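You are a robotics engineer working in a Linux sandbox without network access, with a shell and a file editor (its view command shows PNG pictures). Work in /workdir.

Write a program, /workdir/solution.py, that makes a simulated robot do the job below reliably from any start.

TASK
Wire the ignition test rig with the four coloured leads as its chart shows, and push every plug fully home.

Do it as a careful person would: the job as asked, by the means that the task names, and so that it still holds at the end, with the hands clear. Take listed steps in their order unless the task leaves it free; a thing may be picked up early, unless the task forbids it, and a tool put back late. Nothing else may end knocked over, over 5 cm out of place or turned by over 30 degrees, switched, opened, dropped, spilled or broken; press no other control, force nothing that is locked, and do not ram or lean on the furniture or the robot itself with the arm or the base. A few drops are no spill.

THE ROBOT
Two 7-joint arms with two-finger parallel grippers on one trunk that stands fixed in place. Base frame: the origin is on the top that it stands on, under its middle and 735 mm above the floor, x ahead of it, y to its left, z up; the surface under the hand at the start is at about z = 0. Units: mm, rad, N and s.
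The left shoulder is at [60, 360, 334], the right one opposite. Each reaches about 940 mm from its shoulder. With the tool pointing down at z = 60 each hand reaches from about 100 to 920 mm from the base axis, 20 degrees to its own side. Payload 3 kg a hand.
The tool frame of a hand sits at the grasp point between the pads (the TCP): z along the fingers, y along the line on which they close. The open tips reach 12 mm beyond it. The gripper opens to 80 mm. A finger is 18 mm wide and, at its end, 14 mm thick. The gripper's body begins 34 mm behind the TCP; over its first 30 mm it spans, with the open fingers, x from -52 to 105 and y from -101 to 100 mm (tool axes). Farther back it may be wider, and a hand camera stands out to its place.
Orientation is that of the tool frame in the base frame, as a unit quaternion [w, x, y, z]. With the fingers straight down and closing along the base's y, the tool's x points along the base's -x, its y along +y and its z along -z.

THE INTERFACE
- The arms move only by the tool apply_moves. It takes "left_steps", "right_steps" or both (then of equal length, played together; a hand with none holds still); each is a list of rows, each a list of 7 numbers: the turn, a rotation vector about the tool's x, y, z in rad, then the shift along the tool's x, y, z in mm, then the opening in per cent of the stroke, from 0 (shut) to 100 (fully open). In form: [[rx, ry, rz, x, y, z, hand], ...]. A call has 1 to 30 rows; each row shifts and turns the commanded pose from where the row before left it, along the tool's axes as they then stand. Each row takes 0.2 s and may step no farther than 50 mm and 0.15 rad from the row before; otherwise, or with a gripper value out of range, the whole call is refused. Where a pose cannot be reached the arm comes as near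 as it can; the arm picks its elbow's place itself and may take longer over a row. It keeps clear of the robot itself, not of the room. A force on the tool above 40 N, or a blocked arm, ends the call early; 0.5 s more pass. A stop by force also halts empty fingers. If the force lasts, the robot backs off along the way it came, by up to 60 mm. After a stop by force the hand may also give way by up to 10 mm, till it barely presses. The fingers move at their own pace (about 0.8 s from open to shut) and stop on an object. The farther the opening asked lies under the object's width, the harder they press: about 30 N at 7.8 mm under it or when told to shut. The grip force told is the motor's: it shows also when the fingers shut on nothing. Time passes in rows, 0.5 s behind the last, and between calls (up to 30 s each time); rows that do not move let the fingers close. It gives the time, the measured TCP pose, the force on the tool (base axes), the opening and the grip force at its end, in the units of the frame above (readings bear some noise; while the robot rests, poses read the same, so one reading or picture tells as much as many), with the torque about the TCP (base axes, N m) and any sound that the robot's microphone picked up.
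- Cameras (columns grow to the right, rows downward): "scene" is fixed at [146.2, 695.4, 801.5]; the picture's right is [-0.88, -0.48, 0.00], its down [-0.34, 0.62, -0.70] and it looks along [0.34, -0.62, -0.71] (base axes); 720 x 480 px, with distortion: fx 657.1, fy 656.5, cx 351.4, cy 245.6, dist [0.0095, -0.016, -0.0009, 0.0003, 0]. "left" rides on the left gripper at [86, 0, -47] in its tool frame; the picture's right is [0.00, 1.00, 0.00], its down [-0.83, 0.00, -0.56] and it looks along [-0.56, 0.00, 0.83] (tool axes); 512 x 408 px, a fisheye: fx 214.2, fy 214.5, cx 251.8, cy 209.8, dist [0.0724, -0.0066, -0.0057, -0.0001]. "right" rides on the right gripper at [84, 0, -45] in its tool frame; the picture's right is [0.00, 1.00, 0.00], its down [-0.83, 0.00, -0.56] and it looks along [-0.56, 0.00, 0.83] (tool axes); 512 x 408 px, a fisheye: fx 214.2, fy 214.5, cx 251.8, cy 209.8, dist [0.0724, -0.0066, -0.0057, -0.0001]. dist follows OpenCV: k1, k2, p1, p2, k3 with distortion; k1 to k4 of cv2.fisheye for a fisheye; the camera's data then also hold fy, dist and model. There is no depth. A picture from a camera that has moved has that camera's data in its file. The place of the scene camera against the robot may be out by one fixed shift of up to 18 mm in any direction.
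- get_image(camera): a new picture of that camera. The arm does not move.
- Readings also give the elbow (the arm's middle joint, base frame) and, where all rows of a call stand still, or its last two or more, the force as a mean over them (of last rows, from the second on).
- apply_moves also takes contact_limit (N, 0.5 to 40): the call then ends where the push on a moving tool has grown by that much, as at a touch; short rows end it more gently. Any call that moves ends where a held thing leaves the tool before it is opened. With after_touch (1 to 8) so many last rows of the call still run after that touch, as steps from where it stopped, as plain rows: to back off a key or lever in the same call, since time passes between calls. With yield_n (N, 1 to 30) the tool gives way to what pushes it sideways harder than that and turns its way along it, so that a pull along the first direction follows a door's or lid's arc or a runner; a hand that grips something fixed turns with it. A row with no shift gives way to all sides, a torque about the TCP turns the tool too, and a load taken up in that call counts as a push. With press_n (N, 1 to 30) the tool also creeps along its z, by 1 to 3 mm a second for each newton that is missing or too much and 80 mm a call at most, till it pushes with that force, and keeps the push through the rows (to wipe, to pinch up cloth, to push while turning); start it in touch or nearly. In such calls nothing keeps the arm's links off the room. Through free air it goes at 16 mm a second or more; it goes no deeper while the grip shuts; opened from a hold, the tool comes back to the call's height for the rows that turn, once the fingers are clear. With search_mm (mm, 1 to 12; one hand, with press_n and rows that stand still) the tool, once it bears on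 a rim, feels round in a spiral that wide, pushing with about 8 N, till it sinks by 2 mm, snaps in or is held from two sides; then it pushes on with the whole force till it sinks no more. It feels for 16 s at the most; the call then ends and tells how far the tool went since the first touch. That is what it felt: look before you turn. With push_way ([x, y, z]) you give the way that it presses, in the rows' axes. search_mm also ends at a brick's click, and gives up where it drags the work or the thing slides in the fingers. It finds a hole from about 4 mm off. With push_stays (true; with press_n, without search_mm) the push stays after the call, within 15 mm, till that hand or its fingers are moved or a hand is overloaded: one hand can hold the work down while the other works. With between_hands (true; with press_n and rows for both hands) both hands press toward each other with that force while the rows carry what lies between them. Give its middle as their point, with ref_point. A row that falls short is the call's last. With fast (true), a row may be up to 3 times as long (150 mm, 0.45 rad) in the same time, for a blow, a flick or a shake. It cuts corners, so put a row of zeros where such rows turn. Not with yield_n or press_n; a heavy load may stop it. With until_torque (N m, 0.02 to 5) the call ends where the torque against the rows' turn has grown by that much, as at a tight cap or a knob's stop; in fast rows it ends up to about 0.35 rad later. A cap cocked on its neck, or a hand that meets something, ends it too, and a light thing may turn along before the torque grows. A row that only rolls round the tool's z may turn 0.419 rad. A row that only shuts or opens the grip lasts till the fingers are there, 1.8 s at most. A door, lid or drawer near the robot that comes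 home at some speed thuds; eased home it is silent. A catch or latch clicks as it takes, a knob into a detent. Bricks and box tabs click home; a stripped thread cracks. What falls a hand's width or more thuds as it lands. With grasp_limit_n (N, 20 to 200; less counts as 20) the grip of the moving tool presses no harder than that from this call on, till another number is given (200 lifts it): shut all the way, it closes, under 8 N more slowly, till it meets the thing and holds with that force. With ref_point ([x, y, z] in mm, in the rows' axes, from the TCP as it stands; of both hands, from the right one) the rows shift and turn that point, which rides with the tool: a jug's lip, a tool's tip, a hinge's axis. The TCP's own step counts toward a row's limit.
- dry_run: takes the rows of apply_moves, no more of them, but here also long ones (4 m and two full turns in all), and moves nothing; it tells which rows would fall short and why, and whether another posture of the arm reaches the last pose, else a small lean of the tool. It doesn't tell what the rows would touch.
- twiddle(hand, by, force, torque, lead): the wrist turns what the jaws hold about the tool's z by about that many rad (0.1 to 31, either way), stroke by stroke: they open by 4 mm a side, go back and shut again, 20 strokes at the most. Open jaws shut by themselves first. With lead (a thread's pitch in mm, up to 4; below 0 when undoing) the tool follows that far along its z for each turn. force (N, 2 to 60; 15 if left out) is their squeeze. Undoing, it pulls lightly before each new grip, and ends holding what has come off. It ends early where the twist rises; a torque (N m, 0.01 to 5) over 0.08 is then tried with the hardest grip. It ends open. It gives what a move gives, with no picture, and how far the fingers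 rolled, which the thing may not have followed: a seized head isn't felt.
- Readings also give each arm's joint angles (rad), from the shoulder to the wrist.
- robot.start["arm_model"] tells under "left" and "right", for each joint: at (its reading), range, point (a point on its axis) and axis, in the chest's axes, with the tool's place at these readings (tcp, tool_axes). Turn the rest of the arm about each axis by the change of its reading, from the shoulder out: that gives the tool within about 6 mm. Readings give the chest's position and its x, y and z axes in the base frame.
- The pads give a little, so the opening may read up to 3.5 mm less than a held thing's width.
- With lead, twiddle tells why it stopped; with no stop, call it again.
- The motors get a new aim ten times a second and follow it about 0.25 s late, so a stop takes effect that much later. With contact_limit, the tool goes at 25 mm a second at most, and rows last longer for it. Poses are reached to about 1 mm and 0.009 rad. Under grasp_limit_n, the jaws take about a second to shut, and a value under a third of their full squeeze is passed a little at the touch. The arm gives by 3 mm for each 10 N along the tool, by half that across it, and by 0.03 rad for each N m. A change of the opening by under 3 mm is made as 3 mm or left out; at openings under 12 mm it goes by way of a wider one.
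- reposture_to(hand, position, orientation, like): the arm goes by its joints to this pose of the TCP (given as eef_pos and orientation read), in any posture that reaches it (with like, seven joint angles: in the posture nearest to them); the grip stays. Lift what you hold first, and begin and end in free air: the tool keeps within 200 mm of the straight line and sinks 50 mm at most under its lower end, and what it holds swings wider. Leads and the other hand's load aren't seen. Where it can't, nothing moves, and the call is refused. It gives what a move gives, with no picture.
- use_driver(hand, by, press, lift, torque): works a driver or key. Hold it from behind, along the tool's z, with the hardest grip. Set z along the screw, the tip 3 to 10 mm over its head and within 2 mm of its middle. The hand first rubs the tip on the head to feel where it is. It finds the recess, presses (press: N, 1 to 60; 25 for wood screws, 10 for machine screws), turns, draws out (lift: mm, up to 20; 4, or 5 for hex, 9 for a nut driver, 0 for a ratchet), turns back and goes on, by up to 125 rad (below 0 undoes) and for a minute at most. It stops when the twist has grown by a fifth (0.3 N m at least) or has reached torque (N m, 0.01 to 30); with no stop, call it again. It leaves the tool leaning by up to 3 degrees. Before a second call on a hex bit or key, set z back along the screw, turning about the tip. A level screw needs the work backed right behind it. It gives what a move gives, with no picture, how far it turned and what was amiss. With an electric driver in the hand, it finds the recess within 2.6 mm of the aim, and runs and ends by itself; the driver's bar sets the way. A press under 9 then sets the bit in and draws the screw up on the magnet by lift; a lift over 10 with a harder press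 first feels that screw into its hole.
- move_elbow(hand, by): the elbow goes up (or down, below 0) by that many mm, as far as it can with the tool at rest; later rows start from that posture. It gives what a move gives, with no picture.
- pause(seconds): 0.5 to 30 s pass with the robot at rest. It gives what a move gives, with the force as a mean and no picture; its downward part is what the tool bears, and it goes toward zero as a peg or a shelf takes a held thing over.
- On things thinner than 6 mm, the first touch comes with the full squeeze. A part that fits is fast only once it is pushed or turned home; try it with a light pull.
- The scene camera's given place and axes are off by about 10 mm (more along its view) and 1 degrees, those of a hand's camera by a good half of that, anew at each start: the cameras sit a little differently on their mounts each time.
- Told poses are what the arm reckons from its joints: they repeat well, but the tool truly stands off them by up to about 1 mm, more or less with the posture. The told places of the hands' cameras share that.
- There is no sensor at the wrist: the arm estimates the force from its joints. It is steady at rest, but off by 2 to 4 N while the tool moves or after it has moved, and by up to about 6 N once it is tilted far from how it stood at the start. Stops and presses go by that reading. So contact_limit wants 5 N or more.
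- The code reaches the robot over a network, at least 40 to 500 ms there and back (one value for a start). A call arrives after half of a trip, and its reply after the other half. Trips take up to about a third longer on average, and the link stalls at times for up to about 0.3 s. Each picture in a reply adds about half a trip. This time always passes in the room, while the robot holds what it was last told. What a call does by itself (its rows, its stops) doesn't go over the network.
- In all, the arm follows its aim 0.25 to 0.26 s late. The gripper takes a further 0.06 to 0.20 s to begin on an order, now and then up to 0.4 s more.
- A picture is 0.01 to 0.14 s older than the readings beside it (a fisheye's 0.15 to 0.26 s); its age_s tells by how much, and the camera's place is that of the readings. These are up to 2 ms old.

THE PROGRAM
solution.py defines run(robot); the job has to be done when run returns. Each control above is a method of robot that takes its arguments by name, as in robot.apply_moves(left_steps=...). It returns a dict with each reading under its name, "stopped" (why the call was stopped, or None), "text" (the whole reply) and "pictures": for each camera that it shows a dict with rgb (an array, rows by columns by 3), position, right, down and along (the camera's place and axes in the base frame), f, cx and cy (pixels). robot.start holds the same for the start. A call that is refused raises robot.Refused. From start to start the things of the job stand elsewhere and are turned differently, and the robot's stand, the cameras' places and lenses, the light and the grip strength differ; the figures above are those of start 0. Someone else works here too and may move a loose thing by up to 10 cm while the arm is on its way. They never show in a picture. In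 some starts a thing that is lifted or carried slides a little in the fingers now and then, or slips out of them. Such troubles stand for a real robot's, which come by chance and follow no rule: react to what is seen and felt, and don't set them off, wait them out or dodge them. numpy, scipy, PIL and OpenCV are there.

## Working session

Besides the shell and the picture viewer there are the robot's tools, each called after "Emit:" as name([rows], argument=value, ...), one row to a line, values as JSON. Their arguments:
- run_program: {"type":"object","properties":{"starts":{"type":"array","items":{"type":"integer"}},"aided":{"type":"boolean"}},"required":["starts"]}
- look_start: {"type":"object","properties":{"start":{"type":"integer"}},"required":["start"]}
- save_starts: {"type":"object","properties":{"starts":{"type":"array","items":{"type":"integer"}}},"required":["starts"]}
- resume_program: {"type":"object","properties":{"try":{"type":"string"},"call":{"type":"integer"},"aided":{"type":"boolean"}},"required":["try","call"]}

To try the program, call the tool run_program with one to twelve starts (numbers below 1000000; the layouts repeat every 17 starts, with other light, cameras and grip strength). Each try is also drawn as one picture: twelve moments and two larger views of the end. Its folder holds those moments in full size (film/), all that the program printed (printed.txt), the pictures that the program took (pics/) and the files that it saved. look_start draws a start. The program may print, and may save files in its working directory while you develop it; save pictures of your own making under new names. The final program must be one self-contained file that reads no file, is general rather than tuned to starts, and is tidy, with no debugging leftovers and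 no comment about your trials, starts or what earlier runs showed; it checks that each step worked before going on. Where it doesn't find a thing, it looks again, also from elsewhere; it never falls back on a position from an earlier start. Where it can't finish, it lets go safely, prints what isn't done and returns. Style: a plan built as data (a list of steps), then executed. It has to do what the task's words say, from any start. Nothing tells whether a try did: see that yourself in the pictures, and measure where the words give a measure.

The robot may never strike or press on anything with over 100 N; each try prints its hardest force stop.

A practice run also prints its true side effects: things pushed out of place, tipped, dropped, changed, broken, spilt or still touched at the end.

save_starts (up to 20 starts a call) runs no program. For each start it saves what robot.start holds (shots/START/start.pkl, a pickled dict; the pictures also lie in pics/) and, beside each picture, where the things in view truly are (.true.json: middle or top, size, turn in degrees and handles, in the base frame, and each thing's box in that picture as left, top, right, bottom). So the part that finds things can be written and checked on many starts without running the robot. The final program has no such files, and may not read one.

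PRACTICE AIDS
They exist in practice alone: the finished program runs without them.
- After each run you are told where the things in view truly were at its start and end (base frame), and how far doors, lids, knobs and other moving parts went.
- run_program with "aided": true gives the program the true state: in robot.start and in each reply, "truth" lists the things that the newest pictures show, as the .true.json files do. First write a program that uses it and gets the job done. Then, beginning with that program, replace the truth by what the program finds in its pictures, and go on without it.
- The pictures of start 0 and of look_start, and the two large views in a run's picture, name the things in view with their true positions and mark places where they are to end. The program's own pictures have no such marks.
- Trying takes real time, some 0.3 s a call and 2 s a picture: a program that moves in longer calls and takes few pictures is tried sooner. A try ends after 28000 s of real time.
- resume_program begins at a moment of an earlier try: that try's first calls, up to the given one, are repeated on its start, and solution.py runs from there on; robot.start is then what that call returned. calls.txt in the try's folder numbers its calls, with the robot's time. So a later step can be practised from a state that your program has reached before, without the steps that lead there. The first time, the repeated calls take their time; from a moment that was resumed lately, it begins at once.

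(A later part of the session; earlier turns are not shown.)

Emit:
run_program(starts=[1003,1004,1005,1006,1007,1008,1009,1010,1011,1012,1013,1014])

```text
start 1003: the program ran to its end; ended at 704 s after 371 calls; force stops 0; side effects: none; picture: runs/023_start1003/film.png
truly, at the start (base frame, mm): yellow patch lead middle [265.0, 231.0, 3.0]; yellow plug middle [354.0, 280.0, 6.0], turned -82.0 degrees; yellow plug middle [364.0, 209.0, 6.0], turned -82.0 degrees; red patch lead middle [214.0, 106.0, 4.0]; red plug middle [313.0, 139.0, 6.0], turned -94.0 degrees; red plug middle [305.0, 66.0, 6.0], turned -89.0 degrees; blue patch lead middle [223.0, 10.0, 4.0]; blue plug middle [322.0, 2.0, 6.0], turned -114.0 degrees; blue plug middle [297.0, -62.0, 6.0], turned -115.0 degrees; green patch lead middle [210.0, -132.0, 3.0]; green plug middle [311.0, -125.0, 6.0], turned -107.0 degrees; green plug middle [291.0, -194.0, 6.0], turned -107.0 degrees
truly, at the end (base frame, mm): yellow patch lead middle [311.0, 229.0, 14.0]; yellow plug middle [404.0, 275.0, 30.0], turned -91.0 degrees; yellow plug middle [404.0, 182.0, 30.0], turned -90.0 degrees; red patch lead middle [313.0, 70.0, 15.0]; red plug middle [404.0, 140.0, 30.0], turned -90.0 degrees; red plug middle [404.0, 2.0, 30.0], turned -90.0 degrees; blue patch lead middle [314.0, 30.0, 14.0]; blue plug middle [404.0, 98.0, 30.0], turned -90.0 degrees; blue plug middle [404.0, -40.0, 30.0], turned -90.0 degrees; green patch lead middle [311.0, -133.0, 15.0]; green plug middle [404.0, -82.0, 30.0], turned -90.0 degrees; green plug middle [404.0, -185.0, 30.0], turned -90.0 degrees
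wire: the leads don't lie as planned
wire: the leads don't lie as planned
all plugs are home

start 1004: the program ran to its end; ended at 716 s after 382 calls; force stops 0; side effects: none; picture: runs/023_start1004/film.png
truly, at the start (base frame, mm): yellow patch lead middle [252.0, 209.0, 3.0]; yellow plug middle [337.0, 265.0, 6.0], turned -77.0 degrees; yellow plug middle [353.0, 195.0, 6.0], turned -77.0 degrees; red patch lead middle [251.0, 89.0, 3.0]; red plug middle [347.0, 123.0, 6.0], turned -91.0 degrees; red plug middle [345.0, 51.0, 6.0], turned -91.0 degrees; blue patch lead middle [231.0, -51.0, 3.0]; blue plug middle [317.0, 2.0, 6.0], turned -79.0 degrees; blue plug middle [331.0, -68.0, 6.0], turned -79.0 degrees; green patch lead middle [255.0, -166.0, 3.0]; green plug middle [351.0, -132.0, 6.0], turned -91.0 degrees; green plug middle [350.0, -204.0, 6.0], turned -91.0 degrees
truly, at the end (base frame, mm): yellow patch lead middle [311.0, 229.0, 14.0]; yellow plug middle [404.0, 275.0, 30.0], turned -90.0 degrees; yellow plug middle [404.0, 182.0, 30.0], turned -90.0 degrees; red patch lead middle [313.0, 71.0, 14.0]; red plug middle [404.0, 140.0, 30.0], turned -90.0 degrees; red plug middle [404.0, 2.0, 30.0], turned -91.0 degrees; blue patch lead middle [313.0, 29.0, 15.0]; blue plug middle [404.0, 98.0, 30.0], turned -90.0 degrees; blue plug middle [404.0, -40.0, 29.0], turned -90.0 degrees; green patch lead middle [311.0, -134.0, 15.0]; green plug middle [404.0, -82.0, 30.0], turned -90.0 degrees; green plug middle [404.0, -185.0, 30.0], turned -89.0 degrees
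wire: the leads don't lie as planned
all plugs are home

start 1005: the program ran to its end; ended at 706 s after 393 calls; force stops 0; side effects: none; picture: runs/023_start1005/film.png
truly, at the start (base frame, mm): yellow patch lead middle [242.0, 297.0, 3.0]; yellow plug middle [341.0, 278.0, 6.0], turned -121.0 degrees; yellow plug middle [304.0, 216.0, 6.0], turned -121.0 degrees; red patch lead middle [253.0, 167.0, 3.0]; red plug middle [353.0, 151.0, 6.0], turned -120.0 degrees; red plug middle [318.0, 88.0, 6.0], turned -120.0 degrees; blue patch lead middle [268.0, -105.0, 3.0]; blue plug middle [367.0, -84.0, 6.0], turned -99.0 degrees; blue plug middle [356.0, -155.0, 6.0], turned -98.0 degrees; green patch lead middle [232.0, -143.0, 4.0]; green plug middle [331.0, -119.0, 6.0], turned -96.0 degrees; green plug middle [322.0, -191.0, 6.0], turned -97.0 degrees
truly, at the end (base frame, mm): yellow patch lead middle [311.0, 228.0, 15.0]; yellow plug middle [404.0, 275.0, 30.0], turned -90.0 degrees; yellow plug middle [404.0, 182.0, 30.0], turned -90.0 degrees; red patch lead middle [313.0, 71.0, 14.0]; red plug middle [404.0, 140.0, 30.0], turned -90.0 degrees; red plug middle [404.0, 2.0, 30.0], turned -90.0 degrees; blue patch lead middle [315.0, 22.0, 14.0]; blue plug middle [404.0, 98.0, 30.0], turned -90.0 degrees; blue plug middle [404.0, -40.0, 30.0], turned -89.0 degrees; green patch lead middle [322.0, -107.0, 18.0]; green plug middle [404.0, -82.0, 30.0], turned -90.0 degrees; green plug middle [404.0, -185.0, 30.0], turned -90.0 degrees
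wire: the leads don't lie as planned
wire: the leads don't lie as planned
wire: the leads don't lie as planned
all plugs are home

start 1006: the program ran to its end; ended at 703 s after 391 calls; force stops 0; side effects: none; picture: runs/023_start1006/film.png
truly, at the start (base frame, mm): yellow patch lead middle [270.0, 149.0, 4.0]; yellow plug middle [332.0, 229.0, 6.0], turned -59.0 degrees; yellow plug middle [369.0, 168.0, 6.0], turned -59.0 degrees; red patch lead middle [257.0, 100.0, 3.0]; red plug middle [358.0, 84.0, 6.0], turned -118.0 degrees; red plug middle [322.0, 22.0, 6.0], turned -120.0 degrees; blue patch lead middle [278.0, -58.0, 3.0]; blue plug middle [374.0, -27.0, 6.0], turned -93.0 degrees; blue plug middle [370.0, -99.0, 6.0], turned -93.0 degrees; green patch lead middle [250.0, -276.0, 3.0]; green plug middle [335.0, -221.0, 6.0], turned -78.0 degrees; green plug middle [350.0, -291.0, 6.0], turned -78.0 degrees
truly, at the end (base frame, mm): yellow patch lead middle [314.0, 162.0, 16.0]; yellow plug middle [404.0, 225.0, 30.0], turned -90.0 degrees; yellow plug middle [404.0, 132.0, 30.0], turned -90.0 degrees; red patch lead middle [319.0, 42.0, 16.0]; red plug middle [404.0, 90.0, 30.0], turned -90.0 degrees; red plug middle [404.0, -48.0, 30.0], turned -90.0 degrees; blue patch lead middle [314.0, -21.0, 15.0]; blue plug middle [404.0, 48.0, 30.0], turned -90.0 degrees; blue plug middle [404.0, -90.0, 30.0], turned -89.0 degrees; green patch lead middle [311.0, -184.0, 15.0]; green plug middle [404.0, -132.0, 30.0], turned -90.0 degrees; green plug middle [404.0, -235.0, 30.0], turned -90.0 degrees
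wire: the leads don't lie as planned
wire: the leads don't lie as planned
wire: the red plug has slid in the fingers
all plugs are home

start 1007: the program ran to its end; ended at 730 s after 394 calls; force stops 0; side effects: none; picture: runs/023_start1007/film.png
truly, at the start (base frame, mm): yellow patch lead middle [270.0, 283.0, 3.0]; yellow plug middle [369.0, 263.0, 6.0], turned -122.0 degrees; yellow plug middle [330.0, 202.0, 6.0], turned -122.0 degrees; red patch lead middle [228.0, 110.0, 3.0]; red plug middle [325.0, 143.0, 6.0], turned -92.0 degrees; red plug middle [322.0, 71.0, 6.0], turned -92.0 degrees; blue patch lead middle [233.0, -66.0, 3.0]; blue plug middle [315.0, -5.0, 6.0], turned -74.0 degrees; blue plug middle [333.0, -75.0, 6.0], turned -73.0 degrees; green patch lead middle [221.0, -148.0, 4.0]; green plug middle [320.0, -136.0, 6.0], turned -102.0 degrees; green plug middle [307.0, -205.0, 6.0], turned -103.0 degrees
truly, at the end (base frame, mm): yellow patch lead middle [311.0, 229.0, 14.0]; yellow plug middle [404.0, 275.0, 30.0], turned -90.0 degrees; yellow plug middle [404.0, 182.0, 30.0], turned -91.0 degrees; red patch lead middle [313.0, 72.0, 14.0]; red plug middle [404.0, 140.0, 30.0], turned -90.0 degrees; red plug middle [404.0, 2.0, 30.0], turned -91.0 degrees; blue patch lead middle [313.0, 29.0, 16.0]; blue plug middle [404.0, 98.0, 30.0], turned -90.0 degrees; blue plug middle [404.0, -40.0, 30.0], turned -90.0 degrees; green patch lead middle [311.0, -134.0, 15.0]; green plug middle [404.0, -82.0, 30.0], turned -90.0 degrees; green plug middle [404.0, -185.0, 30.0], turned -89.0 degrees
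all plugs are home

start 1008: the program ran to its end; ended at 708 s after 386 calls; force stops 0; side effects: none; picture: runs/023_start1008/film.png
truly, at the start (base frame, mm): yellow patch lead middle [208.0, 182.0, 3.0]; yellow plug middle [307.0, 204.0, 6.0], turned -98.0 degrees; yellow plug middle [296.0, 133.0, 6.0], turned -98.0 degrees; red patch lead middle [243.0, 21.0, 4.0]; red plug middle [327.0, 83.0, 6.0], turned -72.0 degrees; red plug middle [344.0, 7.0, 6.0], turned -80.0 degrees; blue patch lead middle [253.0, -67.0, 3.0]; blue plug middle [349.0, -42.0, 6.0], turned -96.0 degrees; blue plug middle [345.0, -113.0, 6.0], turned -96.0 degrees; green patch lead middle [257.0, -199.0, 3.0]; green plug middle [356.0, -178.0, 6.0], turned -99.0 degrees; green plug middle [345.0, -249.0, 6.0], turned -99.0 degrees
truly, at the end (base frame, mm): yellow patch lead middle [311.0, 179.0, 16.0]; yellow plug middle [404.0, 225.0, 30.0], turned -90.0 degrees; yellow plug middle [404.0, 132.0, 30.0], turned -90.0 degrees; red patch lead middle [313.0, 21.0, 14.0]; red plug middle [404.0, 90.0, 30.0], turned -90.0 degrees; red plug middle [404.0, -48.0, 30.0], turned -90.0 degrees; blue patch lead middle [313.0, -21.0, 16.0]; blue plug middle [404.0, 48.0, 30.0], turned -90.0 degrees; blue plug middle [404.0, -90.0, 30.0], turned -90.0 degrees; green patch lead middle [311.0, -184.0, 14.0]; green plug middle [404.0, -132.0, 30.0], turned -90.0 degrees; green plug middle [404.0, -235.0, 30.0], turned -89.0 degrees
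wire: the leads don't lie as planned
wire: the yellow plug has slid in the fingers
all plugs are home

start 1009: the program ran to its end; ended at 782 s after 392 calls; force stops 0; side effects: none; picture: runs/023_start1009/film.png
truly, at the start (base frame, mm): yellow patch lead middle [203.0, 219.0, 3.0]; yellow plug middle [297.0, 258.0, 6.0], turned -88.0 degrees; yellow plug middle [299.0, 186.0, 6.0], turned -88.0 degrees; red patch lead middle [180.0, 124.0, 3.0]; red plug middle [281.0, 138.0, 6.0], turned -103.0 degrees; red plug middle [264.0, 68.0, 6.0], turned -103.0 degrees; blue patch lead middle [205.0, -88.0, 3.0]; blue plug middle [271.0, -11.0, 6.0], turned -61.0 degrees; blue plug middle [306.0, -75.0, 6.0], turned -61.0 degrees; green patch lead middle [201.0, -202.0, 3.0]; green plug middle [284.0, -144.0, 6.0], turned -76.0 degrees; green plug middle [301.0, -214.0, 6.0], turned -76.0 degrees
truly, at the end (base frame, mm): yellow patch lead middle [261.0, 229.0, 14.0]; yellow plug middle [354.0, 275.0, 30.0], turned -90.0 degrees; yellow plug middle [354.0, 182.0, 30.0], turned -90.0 degrees; red patch lead middle [263.0, 72.0, 14.0]; red plug middle [354.0, 140.0, 30.0], turned -90.0 degrees; red plug middle [354.0, 2.0, 30.0], turned -90.0 degrees; blue patch lead middle [263.0, 29.0, 16.0]; blue plug middle [354.0, 98.0, 30.0], turned -90.0 degrees; blue plug middle [354.0, -40.0, 30.0], turned -90.0 degrees; green patch lead middle [261.0, -133.0, 15.0]; green plug middle [354.0, -82.0, 30.0], turned -90.0 degrees; green plug middle [354.0, -185.0, 30.0], turned -90.0 degrees
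all plugs are home

start 1010: the program ran to its end; ended at 789 s after 385 calls; force stops 0; side effects: none; picture: runs/023_start1010/film.png
truly, at the start (base frame, mm): yellow patch lead middle [220.0, 254.0, 3.0]; yellow plug middle [320.0, 275.0, 6.0], turned -99.0 degrees; yellow plug middle [308.0, 204.0, 6.0], turned -99.0 degrees; red patch lead middle [265.0, 142.0, 3.0]; red plug middle [367.0, 138.0, 6.0], turned -113.0 degrees; red plug middle [338.0, 72.0, 6.0], turned -113.0 degrees; blue patch lead middle [237.0, -7.0, 3.0]; blue plug middle [338.0, -5.0, 6.0], turned -110.0 degrees; blue plug middle [314.0, -73.0, 6.0], turned -110.0 degrees; green patch lead middle [252.0, -214.0, 3.0]; green plug middle [339.0, -162.0, 6.0], turned -80.0 degrees; green plug middle [352.0, -233.0, 6.0], turned -80.0 degrees
truly, at the end (base frame, mm): yellow patch lead middle [311.0, 229.0, 14.0]; yellow plug middle [404.0, 275.0, 30.0], turned -90.0 degrees; yellow plug middle [404.0, 182.0, 30.0], turned -90.0 degrees; red patch lead middle [313.0, 71.0, 14.0]; red plug middle [404.0, 140.0, 30.0], turned -90.0 degrees; red plug middle [404.0, 2.0, 30.0], turned -89.0 degrees; blue patch lead middle [313.0, 28.0, 16.0]; blue plug middle [404.0, 98.0, 30.0], turned -90.0 degrees; blue plug middle [404.0, -40.0, 30.0], turned -90.0 degrees; green patch lead middle [311.0, -134.0, 15.0]; green plug middle [404.0, -82.0, 30.0], turned -90.0 degrees; green plug middle [404.0, -185.0, 30.0], turned -90.0 degrees
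all plugs are home

start 1011: the program ran to its end; ended at 851 s after 461 calls; force stops 0; side effects: none; picture: runs/023_start1011/film.png
truly, at the start (base frame, mm): yellow patch lead middle [264.0, 305.0, 3.0]; yellow plug middle [361.0, 278.0, 6.0], turned -126.0 degrees; yellow plug middle [319.0, 220.0, 6.0], turned -126.0 degrees; red patch lead middle [276.0, 105.0, 3.0]; red plug middle [371.0, 143.0, 6.0], turned -89.0 degrees; red plug middle [371.0, 71.0, 6.0], turned -89.0 degrees; blue patch lead middle [239.0, -70.0, 3.0]; blue plug middle [312.0, 1.0, 6.0], turned -66.0 degrees; blue plug middle [340.0, -66.0, 6.0], turned -66.0 degrees; green patch lead middle [258.0, -133.0, 4.0]; green plug middle [359.0, -130.0, 6.0], turned -108.0 degrees; green plug middle [336.0, -198.0, 6.0], turned -109.0 degrees
truly, at the end (base frame, mm): yellow patch lead middle [311.0, 229.0, 14.0]; yellow plug middle [404.0, 275.0, 30.0], turned -91.0 degrees; yellow plug middle [404.0, 182.0, 30.0], turned -90.0 degrees; red patch lead middle [313.0, 71.0, 14.0]; red plug middle [404.0, 140.0, 30.0], turned -90.0 degrees; red plug middle [404.0, 2.0, 30.0], turned -90.0 degrees; blue patch lead middle [315.0, 27.0, 14.0]; blue plug middle [404.0, 98.0, 30.0], turned -90.0 degrees; blue plug middle [404.0, -40.0, 30.0], turned -90.0 degrees; green patch lead middle [314.0, -125.0, 14.0]; green plug middle [404.0, -82.0, 30.0], turned -90.0 degrees; green plug middle [404.0, -185.0, 30.0], turned -90.0 degrees
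wire: the leads don't lie as planned
wire: the leads don't lie as planned
wire: the leads don't lie as planned
wire: the leads don't lie as planned
wire: the blue plug had to be pulled clear
wire: the blue plug had to be pulled clear
all plugs are home

start 1012: the program ran to its end; ended at 704 s after 376 calls; force stops 0; side effects: none; picture: runs/023_start1012/film.png
truly, at the start (base frame, mm): yellow patch lead middle [267.0, 272.0, 3.0]; yellow plug middle [365.0, 295.0, 6.0], turned -98.0 degrees; yellow plug middle [355.0, 223.0, 6.0], turned -98.0 degrees; red patch lead middle [217.0, 117.0, 3.0]; red plug middle [313.0, 151.0, 6.0], turned -91.0 degrees; red plug middle [311.0, 79.0, 6.0], turned -91.0 degrees; blue patch lead middle [269.0, -12.0, 3.0]; blue plug middle [353.0, 44.0, 6.0], turned -77.0 degrees; blue plug middle [369.0, -27.0, 6.0], turned -77.0 degrees; green patch lead middle [265.0, -173.0, 3.0]; green plug middle [338.0, -102.0, 6.0], turned -66.0 degrees; green plug middle [367.0, -168.0, 6.0], turned -66.0 degrees
truly, at the end (base frame, mm): yellow patch lead middle [311.0, 229.0, 14.0]; yellow plug middle [404.0, 275.0, 30.0], turned -91.0 degrees; yellow plug middle [404.0, 182.0, 30.0], turned -90.0 degrees; red patch lead middle [313.0, 71.0, 16.0]; red plug middle [404.0, 140.0, 30.0], turned -90.0 degrees; red plug middle [404.0, 2.0, 30.0], turned -90.0 degrees; blue patch lead middle [314.0, 29.0, 14.0]; blue plug middle [404.0, 98.0, 30.0], turned -90.0 degrees; blue plug middle [404.0, -40.0, 30.0], turned -90.0 degrees; green patch lead middle [311.0, -134.0, 15.0]; green plug middle [404.0, -82.0, 30.0], turned -89.0 degrees; green plug middle [404.0, -185.0, 30.0], turned -90.0 degrees
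all plugs are home

start 1013: the program ran to its end; ended at 841 s after 392 calls; force stops 0; side effects: none; picture: runs/023_start1013/film.png
truly, at the start (base frame, mm): yellow patch lead middle [246.0, 294.0, 3.0]; yellow plug middle [348.0, 294.0, 6.0], turned -111.0 degrees; yellow plug middle [322.0, 227.0, 6.0], turned -111.0 degrees; red patch lead middle [230.0, 172.0, 3.0]; red plug middle [331.0, 167.0, 6.0], turned -113.0 degrees; red plug middle [303.0, 101.0, 6.0], turned -113.0 degrees; blue patch lead middle [263.0, -11.0, 3.0]; blue plug middle [367.0, 3.0, 6.0], turned -94.0 degrees; blue plug middle [346.0, -48.0, 6.0], turned -93.0 degrees; green patch lead middle [244.0, -125.0, 3.0]; green plug middle [346.0, -128.0, 6.0], turned -111.0 degrees; green plug middle [319.0, -193.0, 6.0], turned -112.0 degrees
truly, at the end (base frame, mm): yellow patch lead middle [311.0, 229.0, 14.0]; yellow plug middle [404.0, 275.0, 30.0], turned -91.0 degrees; yellow plug middle [404.0, 182.0, 30.0], turned -90.0 degrees; red patch lead middle [313.0, 72.0, 14.0]; red plug middle [404.0, 140.0, 30.0], turned -90.0 degrees; red plug middle [404.0, 2.0, 30.0], turned -90.0 degrees; blue patch lead middle [313.0, 28.0, 16.0]; blue plug middle [404.0, 98.0, 30.0], turned -90.0 degrees; blue plug middle [404.0, -40.0, 30.0], turned -90.0 degrees; green patch lead middle [311.0, -133.0, 15.0]; green plug middle [404.0, -82.0, 30.0], turned -90.0 degrees; green plug middle [404.0, -185.0, 30.0], turned -89.0 degrees
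all plugs are home

start 1014: the program ran to its end; ended at 874 s after 412 calls; force stops 0; side effects: none; picture: runs/023_start1014/film.png
truly, at the start (base frame, mm): yellow patch lead middle [220.0, 166.0, 3.0]; yellow plug middle [318.0, 195.0, 6.0], turned -94.0 degrees; yellow plug middle [312.0, 123.0, 6.0], turned -94.0 degrees; red patch lead middle [269.0, 44.0, 3.0]; red plug middle [367.0, 70.0, 6.0], turned -96.0 degrees; red plug middle [359.0, -2.0, 6.0], turned -96.0 degrees; blue patch lead middle [270.0, -113.0, 4.0]; blue plug middle [371.0, -113.0, 6.0], turned -110.0 degrees; blue plug middle [346.0, -180.0, 6.0], turned -110.0 degrees; green patch lead middle [198.0, -138.0, 3.0]; green plug middle [300.0, -136.0, 6.0], turned -110.0 degrees; green plug middle [276.0, -204.0, 6.0], turned -110.0 degrees
truly, at the end (base frame, mm): yellow patch lead middle [311.0, 128.0, 14.0]; yellow plug middle [404.0, 175.0, 30.0], turned -90.0 degrees; yellow plug middle [404.0, 82.0, 30.0], turned -90.0 degrees; red patch lead middle [313.0, -29.0, 14.0]; red plug middle [404.0, 40.0, 30.0], turned -90.0 degrees; red plug middle [404.0, -98.0, 30.0], turned -90.0 degrees; blue patch lead middle [313.0, -72.0, 16.0]; blue plug middle [404.0, -2.0, 30.0], turned -90.0 degrees; blue plug middle [404.0, -140.0, 30.0], turned -90.0 degrees; green patch lead middle [311.0, -234.0, 15.0]; green plug middle [404.0, -182.0, 30.0], turned -89.0 degrees; green plug middle [404.0, -285.0, 30.0], turned -90.0 degrees
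set_aside: the leads don't lie as planned
wire: the green plug had to be pulled clear
all plugs are home
```

```bash
cd /workdir && md5sum solution.py dev/final_v1.py && wc -l solution.py && ls runs | tail -15
```

```text
5d2fc09b223e02aafc6aa190032d930b  solution.py
5d2fc09b223e02aafc6aa190032d930b  dev/final_v1.py
1237 solution.py
022_start53
022_start70
022_start93
023_start1003
023_start1004
023_start1005
023_start1006
023_start1007
023_start1008
023_start1009
023_start1010
023_start1011
023_start1012
023_start1013
023_start1014
```

View /workdir/runs/023_start1011/film.png

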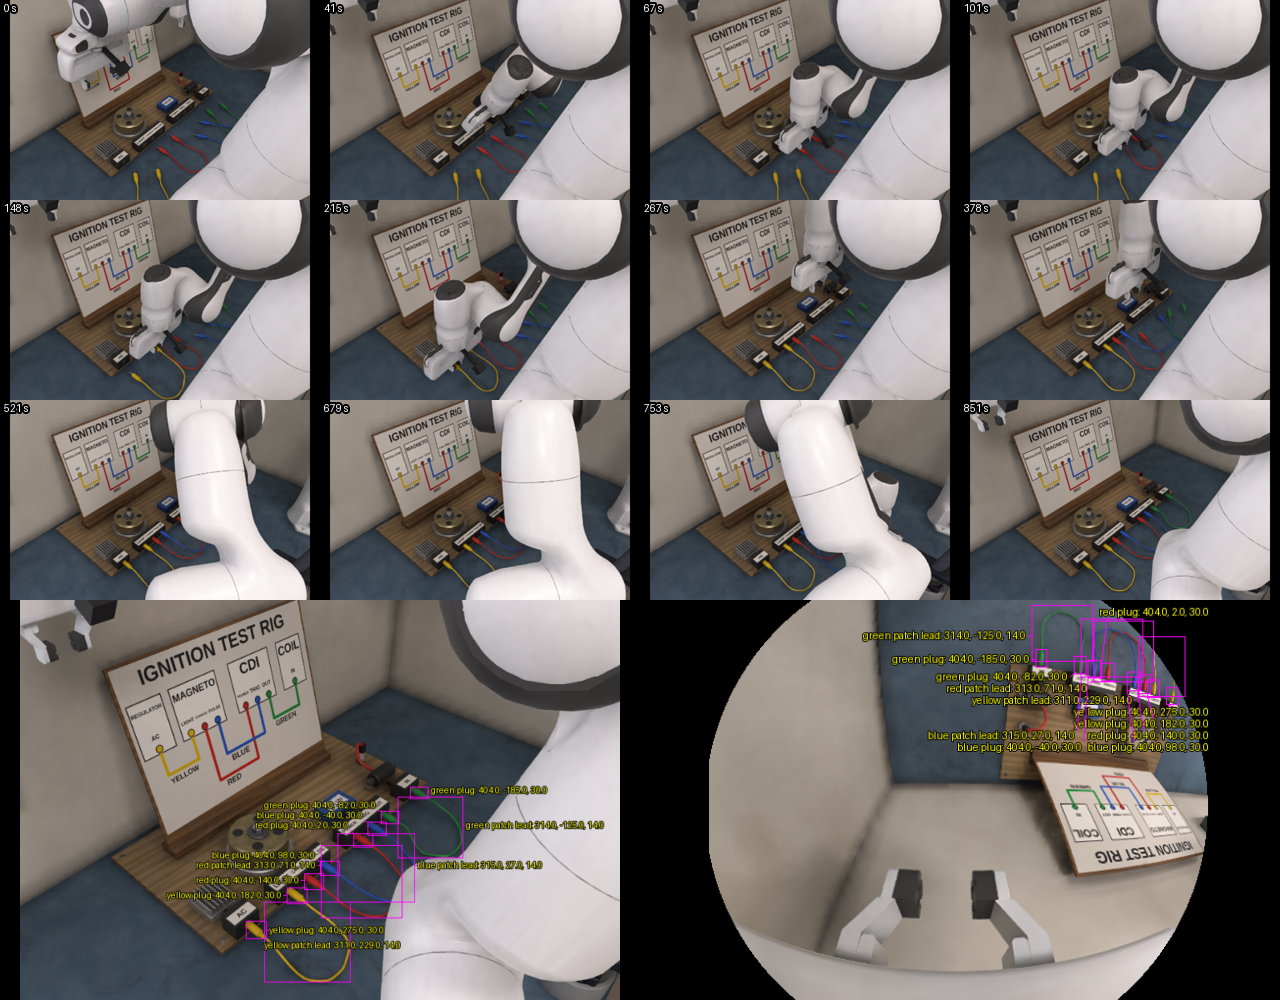

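Emit:
run_program(starts=[1015,1016,1017,1018,1019,1020,1021,1022,1023,1024,1025,1026])

```text
start 1015: the program ran to its end; ended at 674 s after 379 calls; force stops 0; side effects: none; picture: runs/024_start1015/film.png
truly, at the start (base frame, mm): yellow patch lead middle [270.0, 177.0, 3.0]; yellow plug middle [370.0, 160.0, 6.0], turned -120.0 degrees; yellow plug middle [334.0, 98.0, 6.0], turned -120.0 degrees; red patch lead middle [261.0, -36.0, 3.0]; red plug middle [333.0, 36.0, 6.0], turned -66.0 degrees; red plug middle [362.0, -30.0, 6.0], turned -66.0 degrees; blue patch lead middle [259.0, -154.0, 3.0]; blue plug middle [344.0, -100.0, 6.0], turned -80.0 degrees; blue plug middle [360.0, -170.0, 6.0], turned -76.0 degrees; green patch lead middle [235.0, -239.0, 4.0]; green plug middle [335.0, -223.0, 6.0], turned -98.0 degrees; green plug middle [321.0, -292.0, 6.0], turned -102.0 degrees
truly, at the end (base frame, mm): yellow patch lead middle [311.0, 129.0, 14.0]; yellow plug middle [404.0, 175.0, 30.0], turned -90.0 degrees; yellow plug middle [404.0, 82.0, 30.0], turned -90.0 degrees; red patch lead middle [313.0, -28.0, 14.0]; red plug middle [404.0, 40.0, 30.0], turned -90.0 degrees; red plug middle [404.0, -98.0, 30.0], turned -90.0 degrees; blue patch lead middle [313.0, -72.0, 16.0]; blue plug middle [404.0, -2.0, 30.0], turned -90.0 degrees; blue plug middle [404.0, -140.0, 30.0], turned -90.0 degrees; green patch lead middle [311.0, -235.0, 15.0]; green plug middle [404.0, -182.0, 30.0], turned -90.0 degrees; green plug middle [404.0, -286.0, 30.0], turned -89.0 degrees
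wire: the leads don't lie as planned
all plugs are home

start 1016: the program ran to its end; ended at 773 s after 382 calls; force stops 0; side effects: none; picture: runs/024_start1016/film.png
truly, at the start (base frame, mm): yellow patch lead middle [216.0, 211.0, 3.0]; yellow plug middle [308.0, 254.0, 6.0], turned -86.0 degrees; yellow plug middle [313.0, 183.0, 6.0], turned -86.0 degrees; red patch lead middle [259.0, 87.0, 3.0]; red plug middle [342.0, 147.0, 6.0], turned -75.0 degrees; red plug middle [360.0, 77.0, 6.0], turned -75.0 degrees; blue patch lead middle [257.0, -18.0, 3.0]; blue plug middle [353.0, 15.0, 6.0], turned -92.0 degrees; blue plug middle [351.0, -57.0, 6.0], turned -92.0 degrees; green patch lead middle [215.0, -157.0, 3.0]; green plug middle [302.0, -104.0, 6.0], turned -79.0 degrees; green plug middle [315.0, -175.0, 6.0], turned -79.0 degrees
truly, at the end (base frame, mm): yellow patch lead middle [311.0, 229.0, 14.0]; yellow plug middle [404.0, 275.0, 30.0], turned -90.0 degrees; yellow plug middle [404.0, 182.0, 30.0], turned -91.0 degrees; red patch lead middle [313.0, 71.0, 14.0]; red plug middle [404.0, 140.0, 30.0], turned -90.0 degrees; red plug middle [404.0, 2.0, 30.0], turned -90.0 degrees; blue patch lead middle [313.0, 29.0, 15.0]; blue plug middle [404.0, 98.0, 30.0], turned -90.0 degrees; blue plug middle [404.0, -40.0, 30.0], turned -90.0 degrees; green patch lead middle [311.0, -134.0, 15.0]; green plug middle [404.0, -82.0, 30.0], turned -90.0 degrees; green plug middle [404.0, -185.0, 30.0], turned -90.0 degrees
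all plugs are home

start 1017: the program ran to its end; ended at 740 s after 375 calls; force stops 0; side effects: none; picture: runs/024_start1017/film.png
truly, at the start (base frame, mm): yellow patch lead middle [214.0, 277.0, 3.0]; yellow plug middle [313.0, 255.0, 6.0], turned -123.0 degrees; yellow plug middle [273.0, 195.0, 6.0], turned -123.0 degrees; red patch lead middle [214.0, 128.0, 3.0]; red plug middle [315.0, 137.0, 6.0], turned -106.0 degrees; red plug middle [296.0, 68.0, 6.0], turned -106.0 degrees; blue patch lead middle [214.0, 4.0, 3.0]; blue plug middle [315.0, 7.0, 6.0], turned -109.0 degrees; blue plug middle [292.0, -61.0, 6.0], turned -109.0 degrees; green patch lead middle [215.0, -220.0, 3.0]; green plug middle [311.0, -186.0, 6.0], turned -91.0 degrees; green plug middle [309.0, -258.0, 6.0], turned -91.0 degrees
truly, at the end (base frame, mm): yellow patch lead middle [261.0, 179.0, 14.0]; yellow plug middle [354.0, 225.0, 30.0], turned -90.0 degrees; yellow plug middle [354.0, 132.0, 30.0], turned -90.0 degrees; red patch lead middle [263.0, 21.0, 15.0]; red plug middle [354.0, 90.0, 30.0], turned -90.0 degrees; red plug middle [354.0, -48.0, 30.0], turned -90.0 degrees; blue patch lead middle [264.0, -21.0, 14.0]; blue plug middle [354.0, 48.0, 30.0], turned -91.0 degrees; blue plug middle [354.0, -90.0, 30.0], turned -90.0 degrees; green patch lead middle [261.0, -184.0, 15.0]; green plug middle [354.0, -132.0, 30.0], turned -90.0 degrees; green plug middle [354.0, -235.0, 30.0], turned -90.0 degrees
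all plugs are home

start 1018: the program ran to its end; ended at 746 s after 424 calls; force stops 0; side effects: none; picture: runs/024_start1018/film.png
truly, at the start (base frame, mm): yellow patch lead middle [242.0, 243.0, 3.0]; yellow plug middle [342.0, 260.0, 6.0], turned -101.0 degrees; yellow plug middle [328.0, 189.0, 6.0], turned -101.0 degrees; red patch lead middle [256.0, 86.0, 3.0]; red plug middle [351.0, 142.0, 6.0], turned -75.0 degrees; red plug middle [347.0, 70.0, 6.0], turned -77.0 degrees; blue patch lead middle [266.0, 8.0, 3.0]; blue plug middle [357.0, -18.0, 6.0], turned -124.0 degrees; blue plug middle [335.0, -66.0, 6.0], turned -120.0 degrees; green patch lead middle [244.0, -238.0, 3.0]; green plug middle [295.0, -150.0, 6.0], turned -51.0 degrees; green plug middle [340.0, -206.0, 6.0], turned -51.0 degrees
truly, at the end (base frame, mm): yellow patch lead middle [311.0, 229.0, 14.0]; yellow plug middle [404.0, 275.0, 30.0], turned -90.0 degrees; yellow plug middle [404.0, 182.0, 30.0], turned -90.0 degrees; red patch lead middle [313.0, 71.0, 15.0]; red plug middle [404.0, 140.0, 30.0], turned -90.0 degrees; red plug middle [404.0, 2.0, 30.0], turned -90.0 degrees; blue patch lead middle [314.0, 29.0, 14.0]; blue plug middle [404.0, 98.0, 30.0], turned -90.0 degrees; blue plug middle [404.0, -40.0, 30.0], turned -90.0 degrees; green patch lead middle [311.0, -134.0, 14.0]; green plug middle [404.0, -82.0, 30.0], turned -90.0 degrees; green plug middle [404.0, -185.0, 30.0], turned -89.0 degrees
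set_aside: the leads don't lie as planned
wire: the pin sticks in PULSE
all plugs are home

start 1019: the program ran to its end; ended at 716 s after 386 calls; force stops 0; side effects: none; picture: runs/024_start1019/film.png
truly, at the start (base frame, mm): yellow patch lead middle [261.0, 247.0, 3.0]; yellow plug middle [360.0, 270.0, 6.0], turned -98.0 degrees; yellow plug middle [350.0, 199.0, 6.0], turned -98.0 degrees; red patch lead middle [225.0, 112.0, 3.0]; red plug middle [317.0, 157.0, 6.0], turned -85.0 degrees; red plug middle [323.0, 85.0, 6.0], turned -85.0 degrees; blue patch lead middle [232.0, 12.0, 3.0]; blue plug middle [333.0, 6.0, 6.0], turned -114.0 degrees; blue plug middle [304.0, -60.0, 6.0], turned -114.0 degrees; green patch lead middle [276.0, -174.0, 3.0]; green plug middle [368.0, -131.0, 6.0], turned -86.0 degrees; green plug middle [373.0, -203.0, 6.0], turned -86.0 degrees
truly, at the end (base frame, mm): yellow patch lead middle [311.0, 229.0, 14.0]; yellow plug middle [404.0, 275.0, 30.0], turned -90.0 degrees; yellow plug middle [404.0, 182.0, 30.0], turned -90.0 degrees; red patch lead middle [313.0, 72.0, 15.0]; red plug middle [404.0, 140.0, 30.0], turned -90.0 degrees; red plug middle [404.0, 2.0, 30.0], turned -90.0 degrees; blue patch lead middle [314.0, 28.0, 14.0]; blue plug middle [404.0, 98.0, 30.0], turned -90.0 degrees; blue plug middle [404.0, -40.0, 30.0], turned -90.0 degrees; green patch lead middle [311.0, -134.0, 15.0]; green plug middle [404.0, -82.0, 30.0], turned -90.0 degrees; green plug middle [404.0, -185.0, 30.0], turned -90.0 degrees
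all plugs are home

start 1020: the program ran to its end; ended at 695 s after 364 calls; force stops 0; side effects: none; picture: runs/024_start1020/film.png
truly, at the start (base frame, mm): yellow patch lead middle [265.0, 231.0, 3.0]; yellow plug middle [354.0, 280.0, 6.0], turned -82.0 degrees; yellow plug middle [364.0, 209.0, 6.0], turned -82.0 degrees; red patch lead middle [214.0, 106.0, 4.0]; red plug middle [313.0, 139.0, 6.0], turned -94.0 degrees; red plug middle [305.0, 66.0, 6.0], turned -89.0 degrees; blue patch lead middle [223.0, 10.0, 4.0]; blue plug middle [322.0, 2.0, 6.0], turned -114.0 degrees; blue plug middle [297.0, -62.0, 6.0], turned -115.0 degrees; green patch lead middle [210.0, -132.0, 3.0]; green plug middle [311.0, -125.0, 6.0], turned -107.0 degrees; green plug middle [291.0, -194.0, 6.0], turned -107.0 degrees
truly, at the end (base frame, mm): yellow patch lead middle [311.0, 229.0, 14.0]; yellow plug middle [404.0, 275.0, 30.0], turned -91.0 degrees; yellow plug middle [404.0, 182.0, 30.0], turned -90.0 degrees; red patch lead middle [313.0, 70.0, 16.0]; red plug middle [404.0, 140.0, 30.0], turned -90.0 degrees; red plug middle [404.0, 2.0, 30.0], turned -90.0 degrees; blue patch lead middle [314.0, 30.0, 14.0]; blue plug middle [404.0, 98.0, 30.0], turned -90.0 degrees; blue plug middle [404.0, -40.0, 30.0], turned -90.0 degrees; green patch lead middle [311.0, -133.0, 15.0]; green plug middle [404.0, -82.0, 30.0], turned -90.0 degrees; green plug middle [404.0, -185.0, 30.0], turned -90.0 degrees
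wire: the leads don't lie as planned
wire: the leads don't lie as planned
all plugs are home

start 1021: the program ran to its end; ended at 665 s after 364 calls; force stops 0; side effects: none; picture: runs/024_start1021/film.png
truly, at the start (base frame, mm): yellow patch lead middle [252.0, 209.0, 3.0]; yellow plug middle [337.0, 265.0, 6.0], turned -77.0 degrees; yellow plug middle [353.0, 195.0, 6.0], turned -77.0 degrees; red patch lead middle [251.0, 89.0, 3.0]; red plug middle [347.0, 123.0, 6.0], turned -91.0 degrees; red plug middle [345.0, 51.0, 6.0], turned -91.0 degrees; blue patch lead middle [231.0, -51.0, 3.0]; blue plug middle [317.0, 2.0, 6.0], turned -79.0 degrees; blue plug middle [331.0, -68.0, 6.0], turned -79.0 degrees; green patch lead middle [255.0, -166.0, 3.0]; green plug middle [351.0, -132.0, 6.0], turned -91.0 degrees; green plug middle [350.0, -204.0, 6.0], turned -91.0 degrees
truly, at the end (base frame, mm): yellow patch lead middle [311.0, 229.0, 14.0]; yellow plug middle [404.0, 275.0, 30.0], turned -90.0 degrees; yellow plug middle [404.0, 182.0, 30.0], turned -91.0 degrees; red patch lead middle [313.0, 71.0, 14.0]; red plug middle [404.0, 140.0, 30.0], turned -90.0 degrees; red plug middle [404.0, 2.0, 30.0], turned -90.0 degrees; blue patch lead middle [313.0, 29.0, 16.0]; blue plug middle [404.0, 98.0, 30.0], turned -90.0 degrees; blue plug middle [404.0, -40.0, 30.0], turned -91.0 degrees; green patch lead middle [311.0, -134.0, 15.0]; green plug middle [404.0, -82.0, 30.0], turned -90.0 degrees; green plug middle [404.0, -185.0, 30.0], turned -90.0 degrees
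wire: the leads don't lie as planned
all plugs are home

start 1022: the program ran to its end; ended at 710 s after 401 calls; force stops 0; side effects: none; picture: runs/024_start1022/film.png
truly, at the start (base frame, mm): yellow patch lead middle [242.0, 297.0, 3.0]; yellow plug middle [341.0, 278.0, 6.0], turned -121.0 degrees; yellow plug middle [304.0, 216.0, 6.0], turned -121.0 degrees; red patch lead middle [253.0, 167.0, 3.0]; red plug middle [353.0, 151.0, 6.0], turned -120.0 degrees; red plug middle [318.0, 88.0, 6.0], turned -120.0 degrees; blue patch lead middle [268.0, -105.0, 3.0]; blue plug middle [367.0, -84.0, 6.0], turned -99.0 degrees; blue plug middle [356.0, -155.0, 6.0], turned -98.0 degrees; green patch lead middle [232.0, -143.0, 4.0]; green plug middle [331.0, -119.0, 6.0], turned -96.0 degrees; green plug middle [322.0, -191.0, 6.0], turned -97.0 degrees
truly, at the end (base frame, mm): yellow patch lead middle [311.0, 229.0, 14.0]; yellow plug middle [404.0, 275.0, 30.0], turned -91.0 degrees; yellow plug middle [404.0, 182.0, 30.0], turned -90.0 degrees; red patch lead middle [313.0, 71.0, 14.0]; red plug middle [404.0, 140.0, 30.0], turned -90.0 degrees; red plug middle [404.0, 2.0, 30.0], turned -90.0 degrees; blue patch lead middle [315.0, 23.0, 14.0]; blue plug middle [404.0, 98.0, 30.0], turned -90.0 degrees; blue plug middle [404.0, -40.0, 30.0], turned -89.0 degrees; green patch lead middle [322.0, -106.0, 18.0]; green plug middle [404.0, -82.0, 30.0], turned -90.0 degrees; green plug middle [404.0, -185.0, 30.0], turned -90.0 degrees
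wire: the leads don't lie as planned
wire: the leads don't lie as planned
all plugs are home

start 1023: the program ran to its end; ended at 672 s after 374 calls; force stops 0; side effects: none; picture: runs/024_start1023/film.png
truly, at the start (base frame, mm): yellow patch lead middle [270.0, 149.0, 4.0]; yellow plug middle [332.0, 229.0, 6.0], turned -59.0 degrees; yellow plug middle [369.0, 168.0, 6.0], turned -59.0 degrees; red patch lead middle [257.0, 100.0, 3.0]; red plug middle [358.0, 84.0, 6.0], turned -118.0 degrees; red plug middle [322.0, 22.0, 6.0], turned -120.0 degrees; blue patch lead middle [278.0, -58.0, 3.0]; blue plug middle [374.0, -27.0, 6.0], turned -93.0 degrees; blue plug middle [370.0, -99.0, 6.0], turned -93.0 degrees; green patch lead middle [250.0, -275.0, 3.0]; green plug middle [335.0, -221.0, 6.0], turned -78.0 degrees; green plug middle [350.0, -291.0, 6.0], turned -78.0 degrees
truly, at the end (base frame, mm): yellow patch lead middle [314.0, 162.0, 17.0]; yellow plug middle [404.0, 225.0, 30.0], turned -90.0 degrees; yellow plug middle [404.0, 132.0, 30.0], turned -90.0 degrees; red patch lead middle [319.0, 40.0, 14.0]; red plug middle [404.0, 90.0, 30.0], turned -90.0 degrees; red plug middle [404.0, -48.0, 30.0], turned -90.0 degrees; blue patch lead middle [314.0, -22.0, 14.0]; blue plug middle [404.0, 48.0, 30.0], turned -90.0 degrees; blue plug middle [404.0, -90.0, 30.0], turned -89.0 degrees; green patch lead middle [311.0, -183.0, 15.0]; green plug middle [404.0, -132.0, 30.0], turned -90.0 degrees; green plug middle [404.0, -235.0, 30.0], turned -90.0 degrees
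wire: the right hand was stopped in row 7 (right hand): the held thing left the tool; the commanded pose is now the measured one
wire: the leads don't lie as planned
wire: the leads don't lie as planned
all plugs are home

start 1024: the program ran to its end; ended at 692 s after 385 calls; force stops 0; side effects: none; picture: runs/024_start1024/film.png
truly, at the start (base frame, mm): yellow patch lead middle [270.0, 283.0, 3.0]; yellow plug middle [369.0, 263.0, 6.0], turned -122.0 degrees; yellow plug middle [331.0, 202.0, 6.0], turned -122.0 degrees; red patch lead middle [228.0, 110.0, 3.0]; red plug middle [325.0, 143.0, 6.0], turned -92.0 degrees; red plug middle [322.0, 71.0, 6.0], turned -92.0 degrees; blue patch lead middle [233.0, -66.0, 3.0]; blue plug middle [315.0, -5.0, 6.0], turned -74.0 degrees; blue plug middle [333.0, -75.0, 6.0], turned -73.0 degrees; green patch lead middle [221.0, -149.0, 4.0]; green plug middle [320.0, -136.0, 6.0], turned -102.0 degrees; green plug middle [307.0, -205.0, 6.0], turned -103.0 degrees
truly, at the end (base frame, mm): yellow patch lead middle [311.0, 229.0, 15.0]; yellow plug middle [404.0, 275.0, 30.0], turned -90.0 degrees; yellow plug middle [404.0, 182.0, 30.0], turned -90.0 degrees; red patch lead middle [313.0, 71.0, 14.0]; red plug middle [404.0, 140.0, 30.0], turned -90.0 degrees; red plug middle [404.0, 2.0, 30.0], turned -91.0 degrees; blue patch lead middle [313.0, 29.0, 15.0]; blue plug middle [404.0, 98.0, 30.0], turned -90.0 degrees; blue plug middle [404.0, -40.0, 30.0], turned -90.0 degrees; green patch lead middle [311.0, -133.0, 15.0]; green plug middle [404.0, -82.0, 30.0], turned -90.0 degrees; green plug middle [404.0, -185.0, 30.0], turned -90.0 degrees
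all plugs are home

start 1025: the program ran to its end; ended at 679 s after 370 calls; force stops 0; side effects: none; picture: runs/024_start1025/film.png
truly, at the start (base frame, mm): yellow patch lead middle [208.0, 182.0, 3.0]; yellow plug middle [307.0, 204.0, 6.0], turned -98.0 degrees; yellow plug middle [296.0, 133.0, 6.0], turned -98.0 degrees; red patch lead middle [243.0, 21.0, 4.0]; red plug middle [327.0, 83.0, 6.0], turned -72.0 degrees; red plug middle [344.0, 7.0, 6.0], turned -80.0 degrees; blue patch lead middle [253.0, -67.0, 3.0]; blue plug middle [349.0, -42.0, 6.0], turned -96.0 degrees; blue plug middle [345.0, -113.0, 6.0], turned -96.0 degrees; green patch lead middle [257.0, -199.0, 3.0]; green plug middle [356.0, -178.0, 6.0], turned -99.0 degrees; green plug middle [345.0, -249.0, 6.0], turned -99.0 degrees
truly, at the end (base frame, mm): yellow patch lead middle [311.0, 179.0, 15.0]; yellow plug middle [404.0, 225.0, 30.0], turned -90.0 degrees; yellow plug middle [404.0, 132.0, 30.0], turned -90.0 degrees; red patch lead middle [313.0, 21.0, 14.0]; red plug middle [404.0, 90.0, 30.0], turned -90.0 degrees; red plug middle [404.0, -48.0, 30.0], turned -90.0 degrees; blue patch lead middle [313.0, -21.0, 16.0]; blue plug middle [404.0, 48.0, 30.0], turned -90.0 degrees; blue plug middle [404.0, -90.0, 30.0], turned -90.0 degrees; green patch lead middle [311.0, -184.0, 15.0]; green plug middle [404.0, -132.0, 30.0], turned -90.0 degrees; green plug middle [404.0, -235.0, 30.0], turned -89.0 degrees
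wire: the leads don't lie as planned
all plugs are home

start 1026: the program ran to its end; ended at 826 s after 397 calls; force stops 0; side effects: none; picture: runs/024_start1026/film.png
truly, at the start (base frame, mm): yellow patch lead middle [203.0, 219.0, 3.0]; yellow plug middle [297.0, 258.0, 6.0], turned -88.0 degrees; yellow plug middle [299.0, 186.0, 6.0], turned -88.0 degrees; red patch lead middle [180.0, 124.0, 3.0]; red plug middle [281.0, 138.0, 6.0], turned -103.0 degrees; red plug middle [264.0, 68.0, 6.0], turned -103.0 degrees; blue patch lead middle [205.0, -88.0, 3.0]; blue plug middle [271.0, -11.0, 6.0], turned -61.0 degrees; blue plug middle [306.0, -75.0, 6.0], turned -61.0 degrees; green patch lead middle [201.0, -202.0, 3.0]; green plug middle [284.0, -144.0, 6.0], turned -76.0 degrees; green plug middle [301.0, -214.0, 6.0], turned -76.0 degrees
truly, at the end (base frame, mm): yellow patch lead middle [261.0, 229.0, 14.0]; yellow plug middle [354.0, 275.0, 30.0], turned -90.0 degrees; yellow plug middle [354.0, 182.0, 30.0], turned -91.0 degrees; red patch lead middle [263.0, 72.0, 14.0]; red plug middle [354.0, 140.0, 30.0], turned -90.0 degrees; red plug middle [354.0, 2.0, 29.0], turned -90.0 degrees; blue patch lead middle [263.0, 28.0, 16.0]; blue plug middle [354.0, 98.0, 30.0], turned -90.0 degrees; blue plug middle [354.0, -40.0, 30.0], turned -90.0 degrees; green patch lead middle [261.0, -133.0, 14.0]; green plug middle [354.0, -82.0, 30.0], turned -90.0 degrees; green plug middle [354.0, -185.0, 30.0], turned -90.0 degrees
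all plugs are home
```

```bash
cd /workdir && md5sum solution.py dev/final_v1.py && for s in 1018 1023; do echo "== $s"; cat runs/024_start$s/printed.txt; ls runs/024_start$s; done; echo; grep -n -i -E "left the tool|thud|sound" runs/02[34]_start*/calls.txt | cut -c1-260 | head -40; echo; head -5 runs/024_start1023/calls.txt | cut -c1-300
```

```text
5d2fc09b223e02aafc6aa190032d930b  solution.py
5d2fc09b223e02aafc6aa190032d930b  dev/final_v1.py
== 1018
set_aside: the leads don't lie as planned
wire: the pin sticks in PULSE
all plugs are home
calls.txt
film
film.png
pics
printed.txt
solution.py
== 1023
wire: the right hand was stopped in row 7 (right hand): the held thing left the tool; the commanded pose is now the measured one
wire: the leads don't lie as planned
wire: the leads don't lie as planned
all plugs are home
calls.txt
film
film.png
pics
printed.txt
solution.py


1 2.4 s apply_moves
2 4.5 s apply_moves
3 8.2 s apply_moves
4 8.3 s get_image
5 11.2 s apply_moves
```

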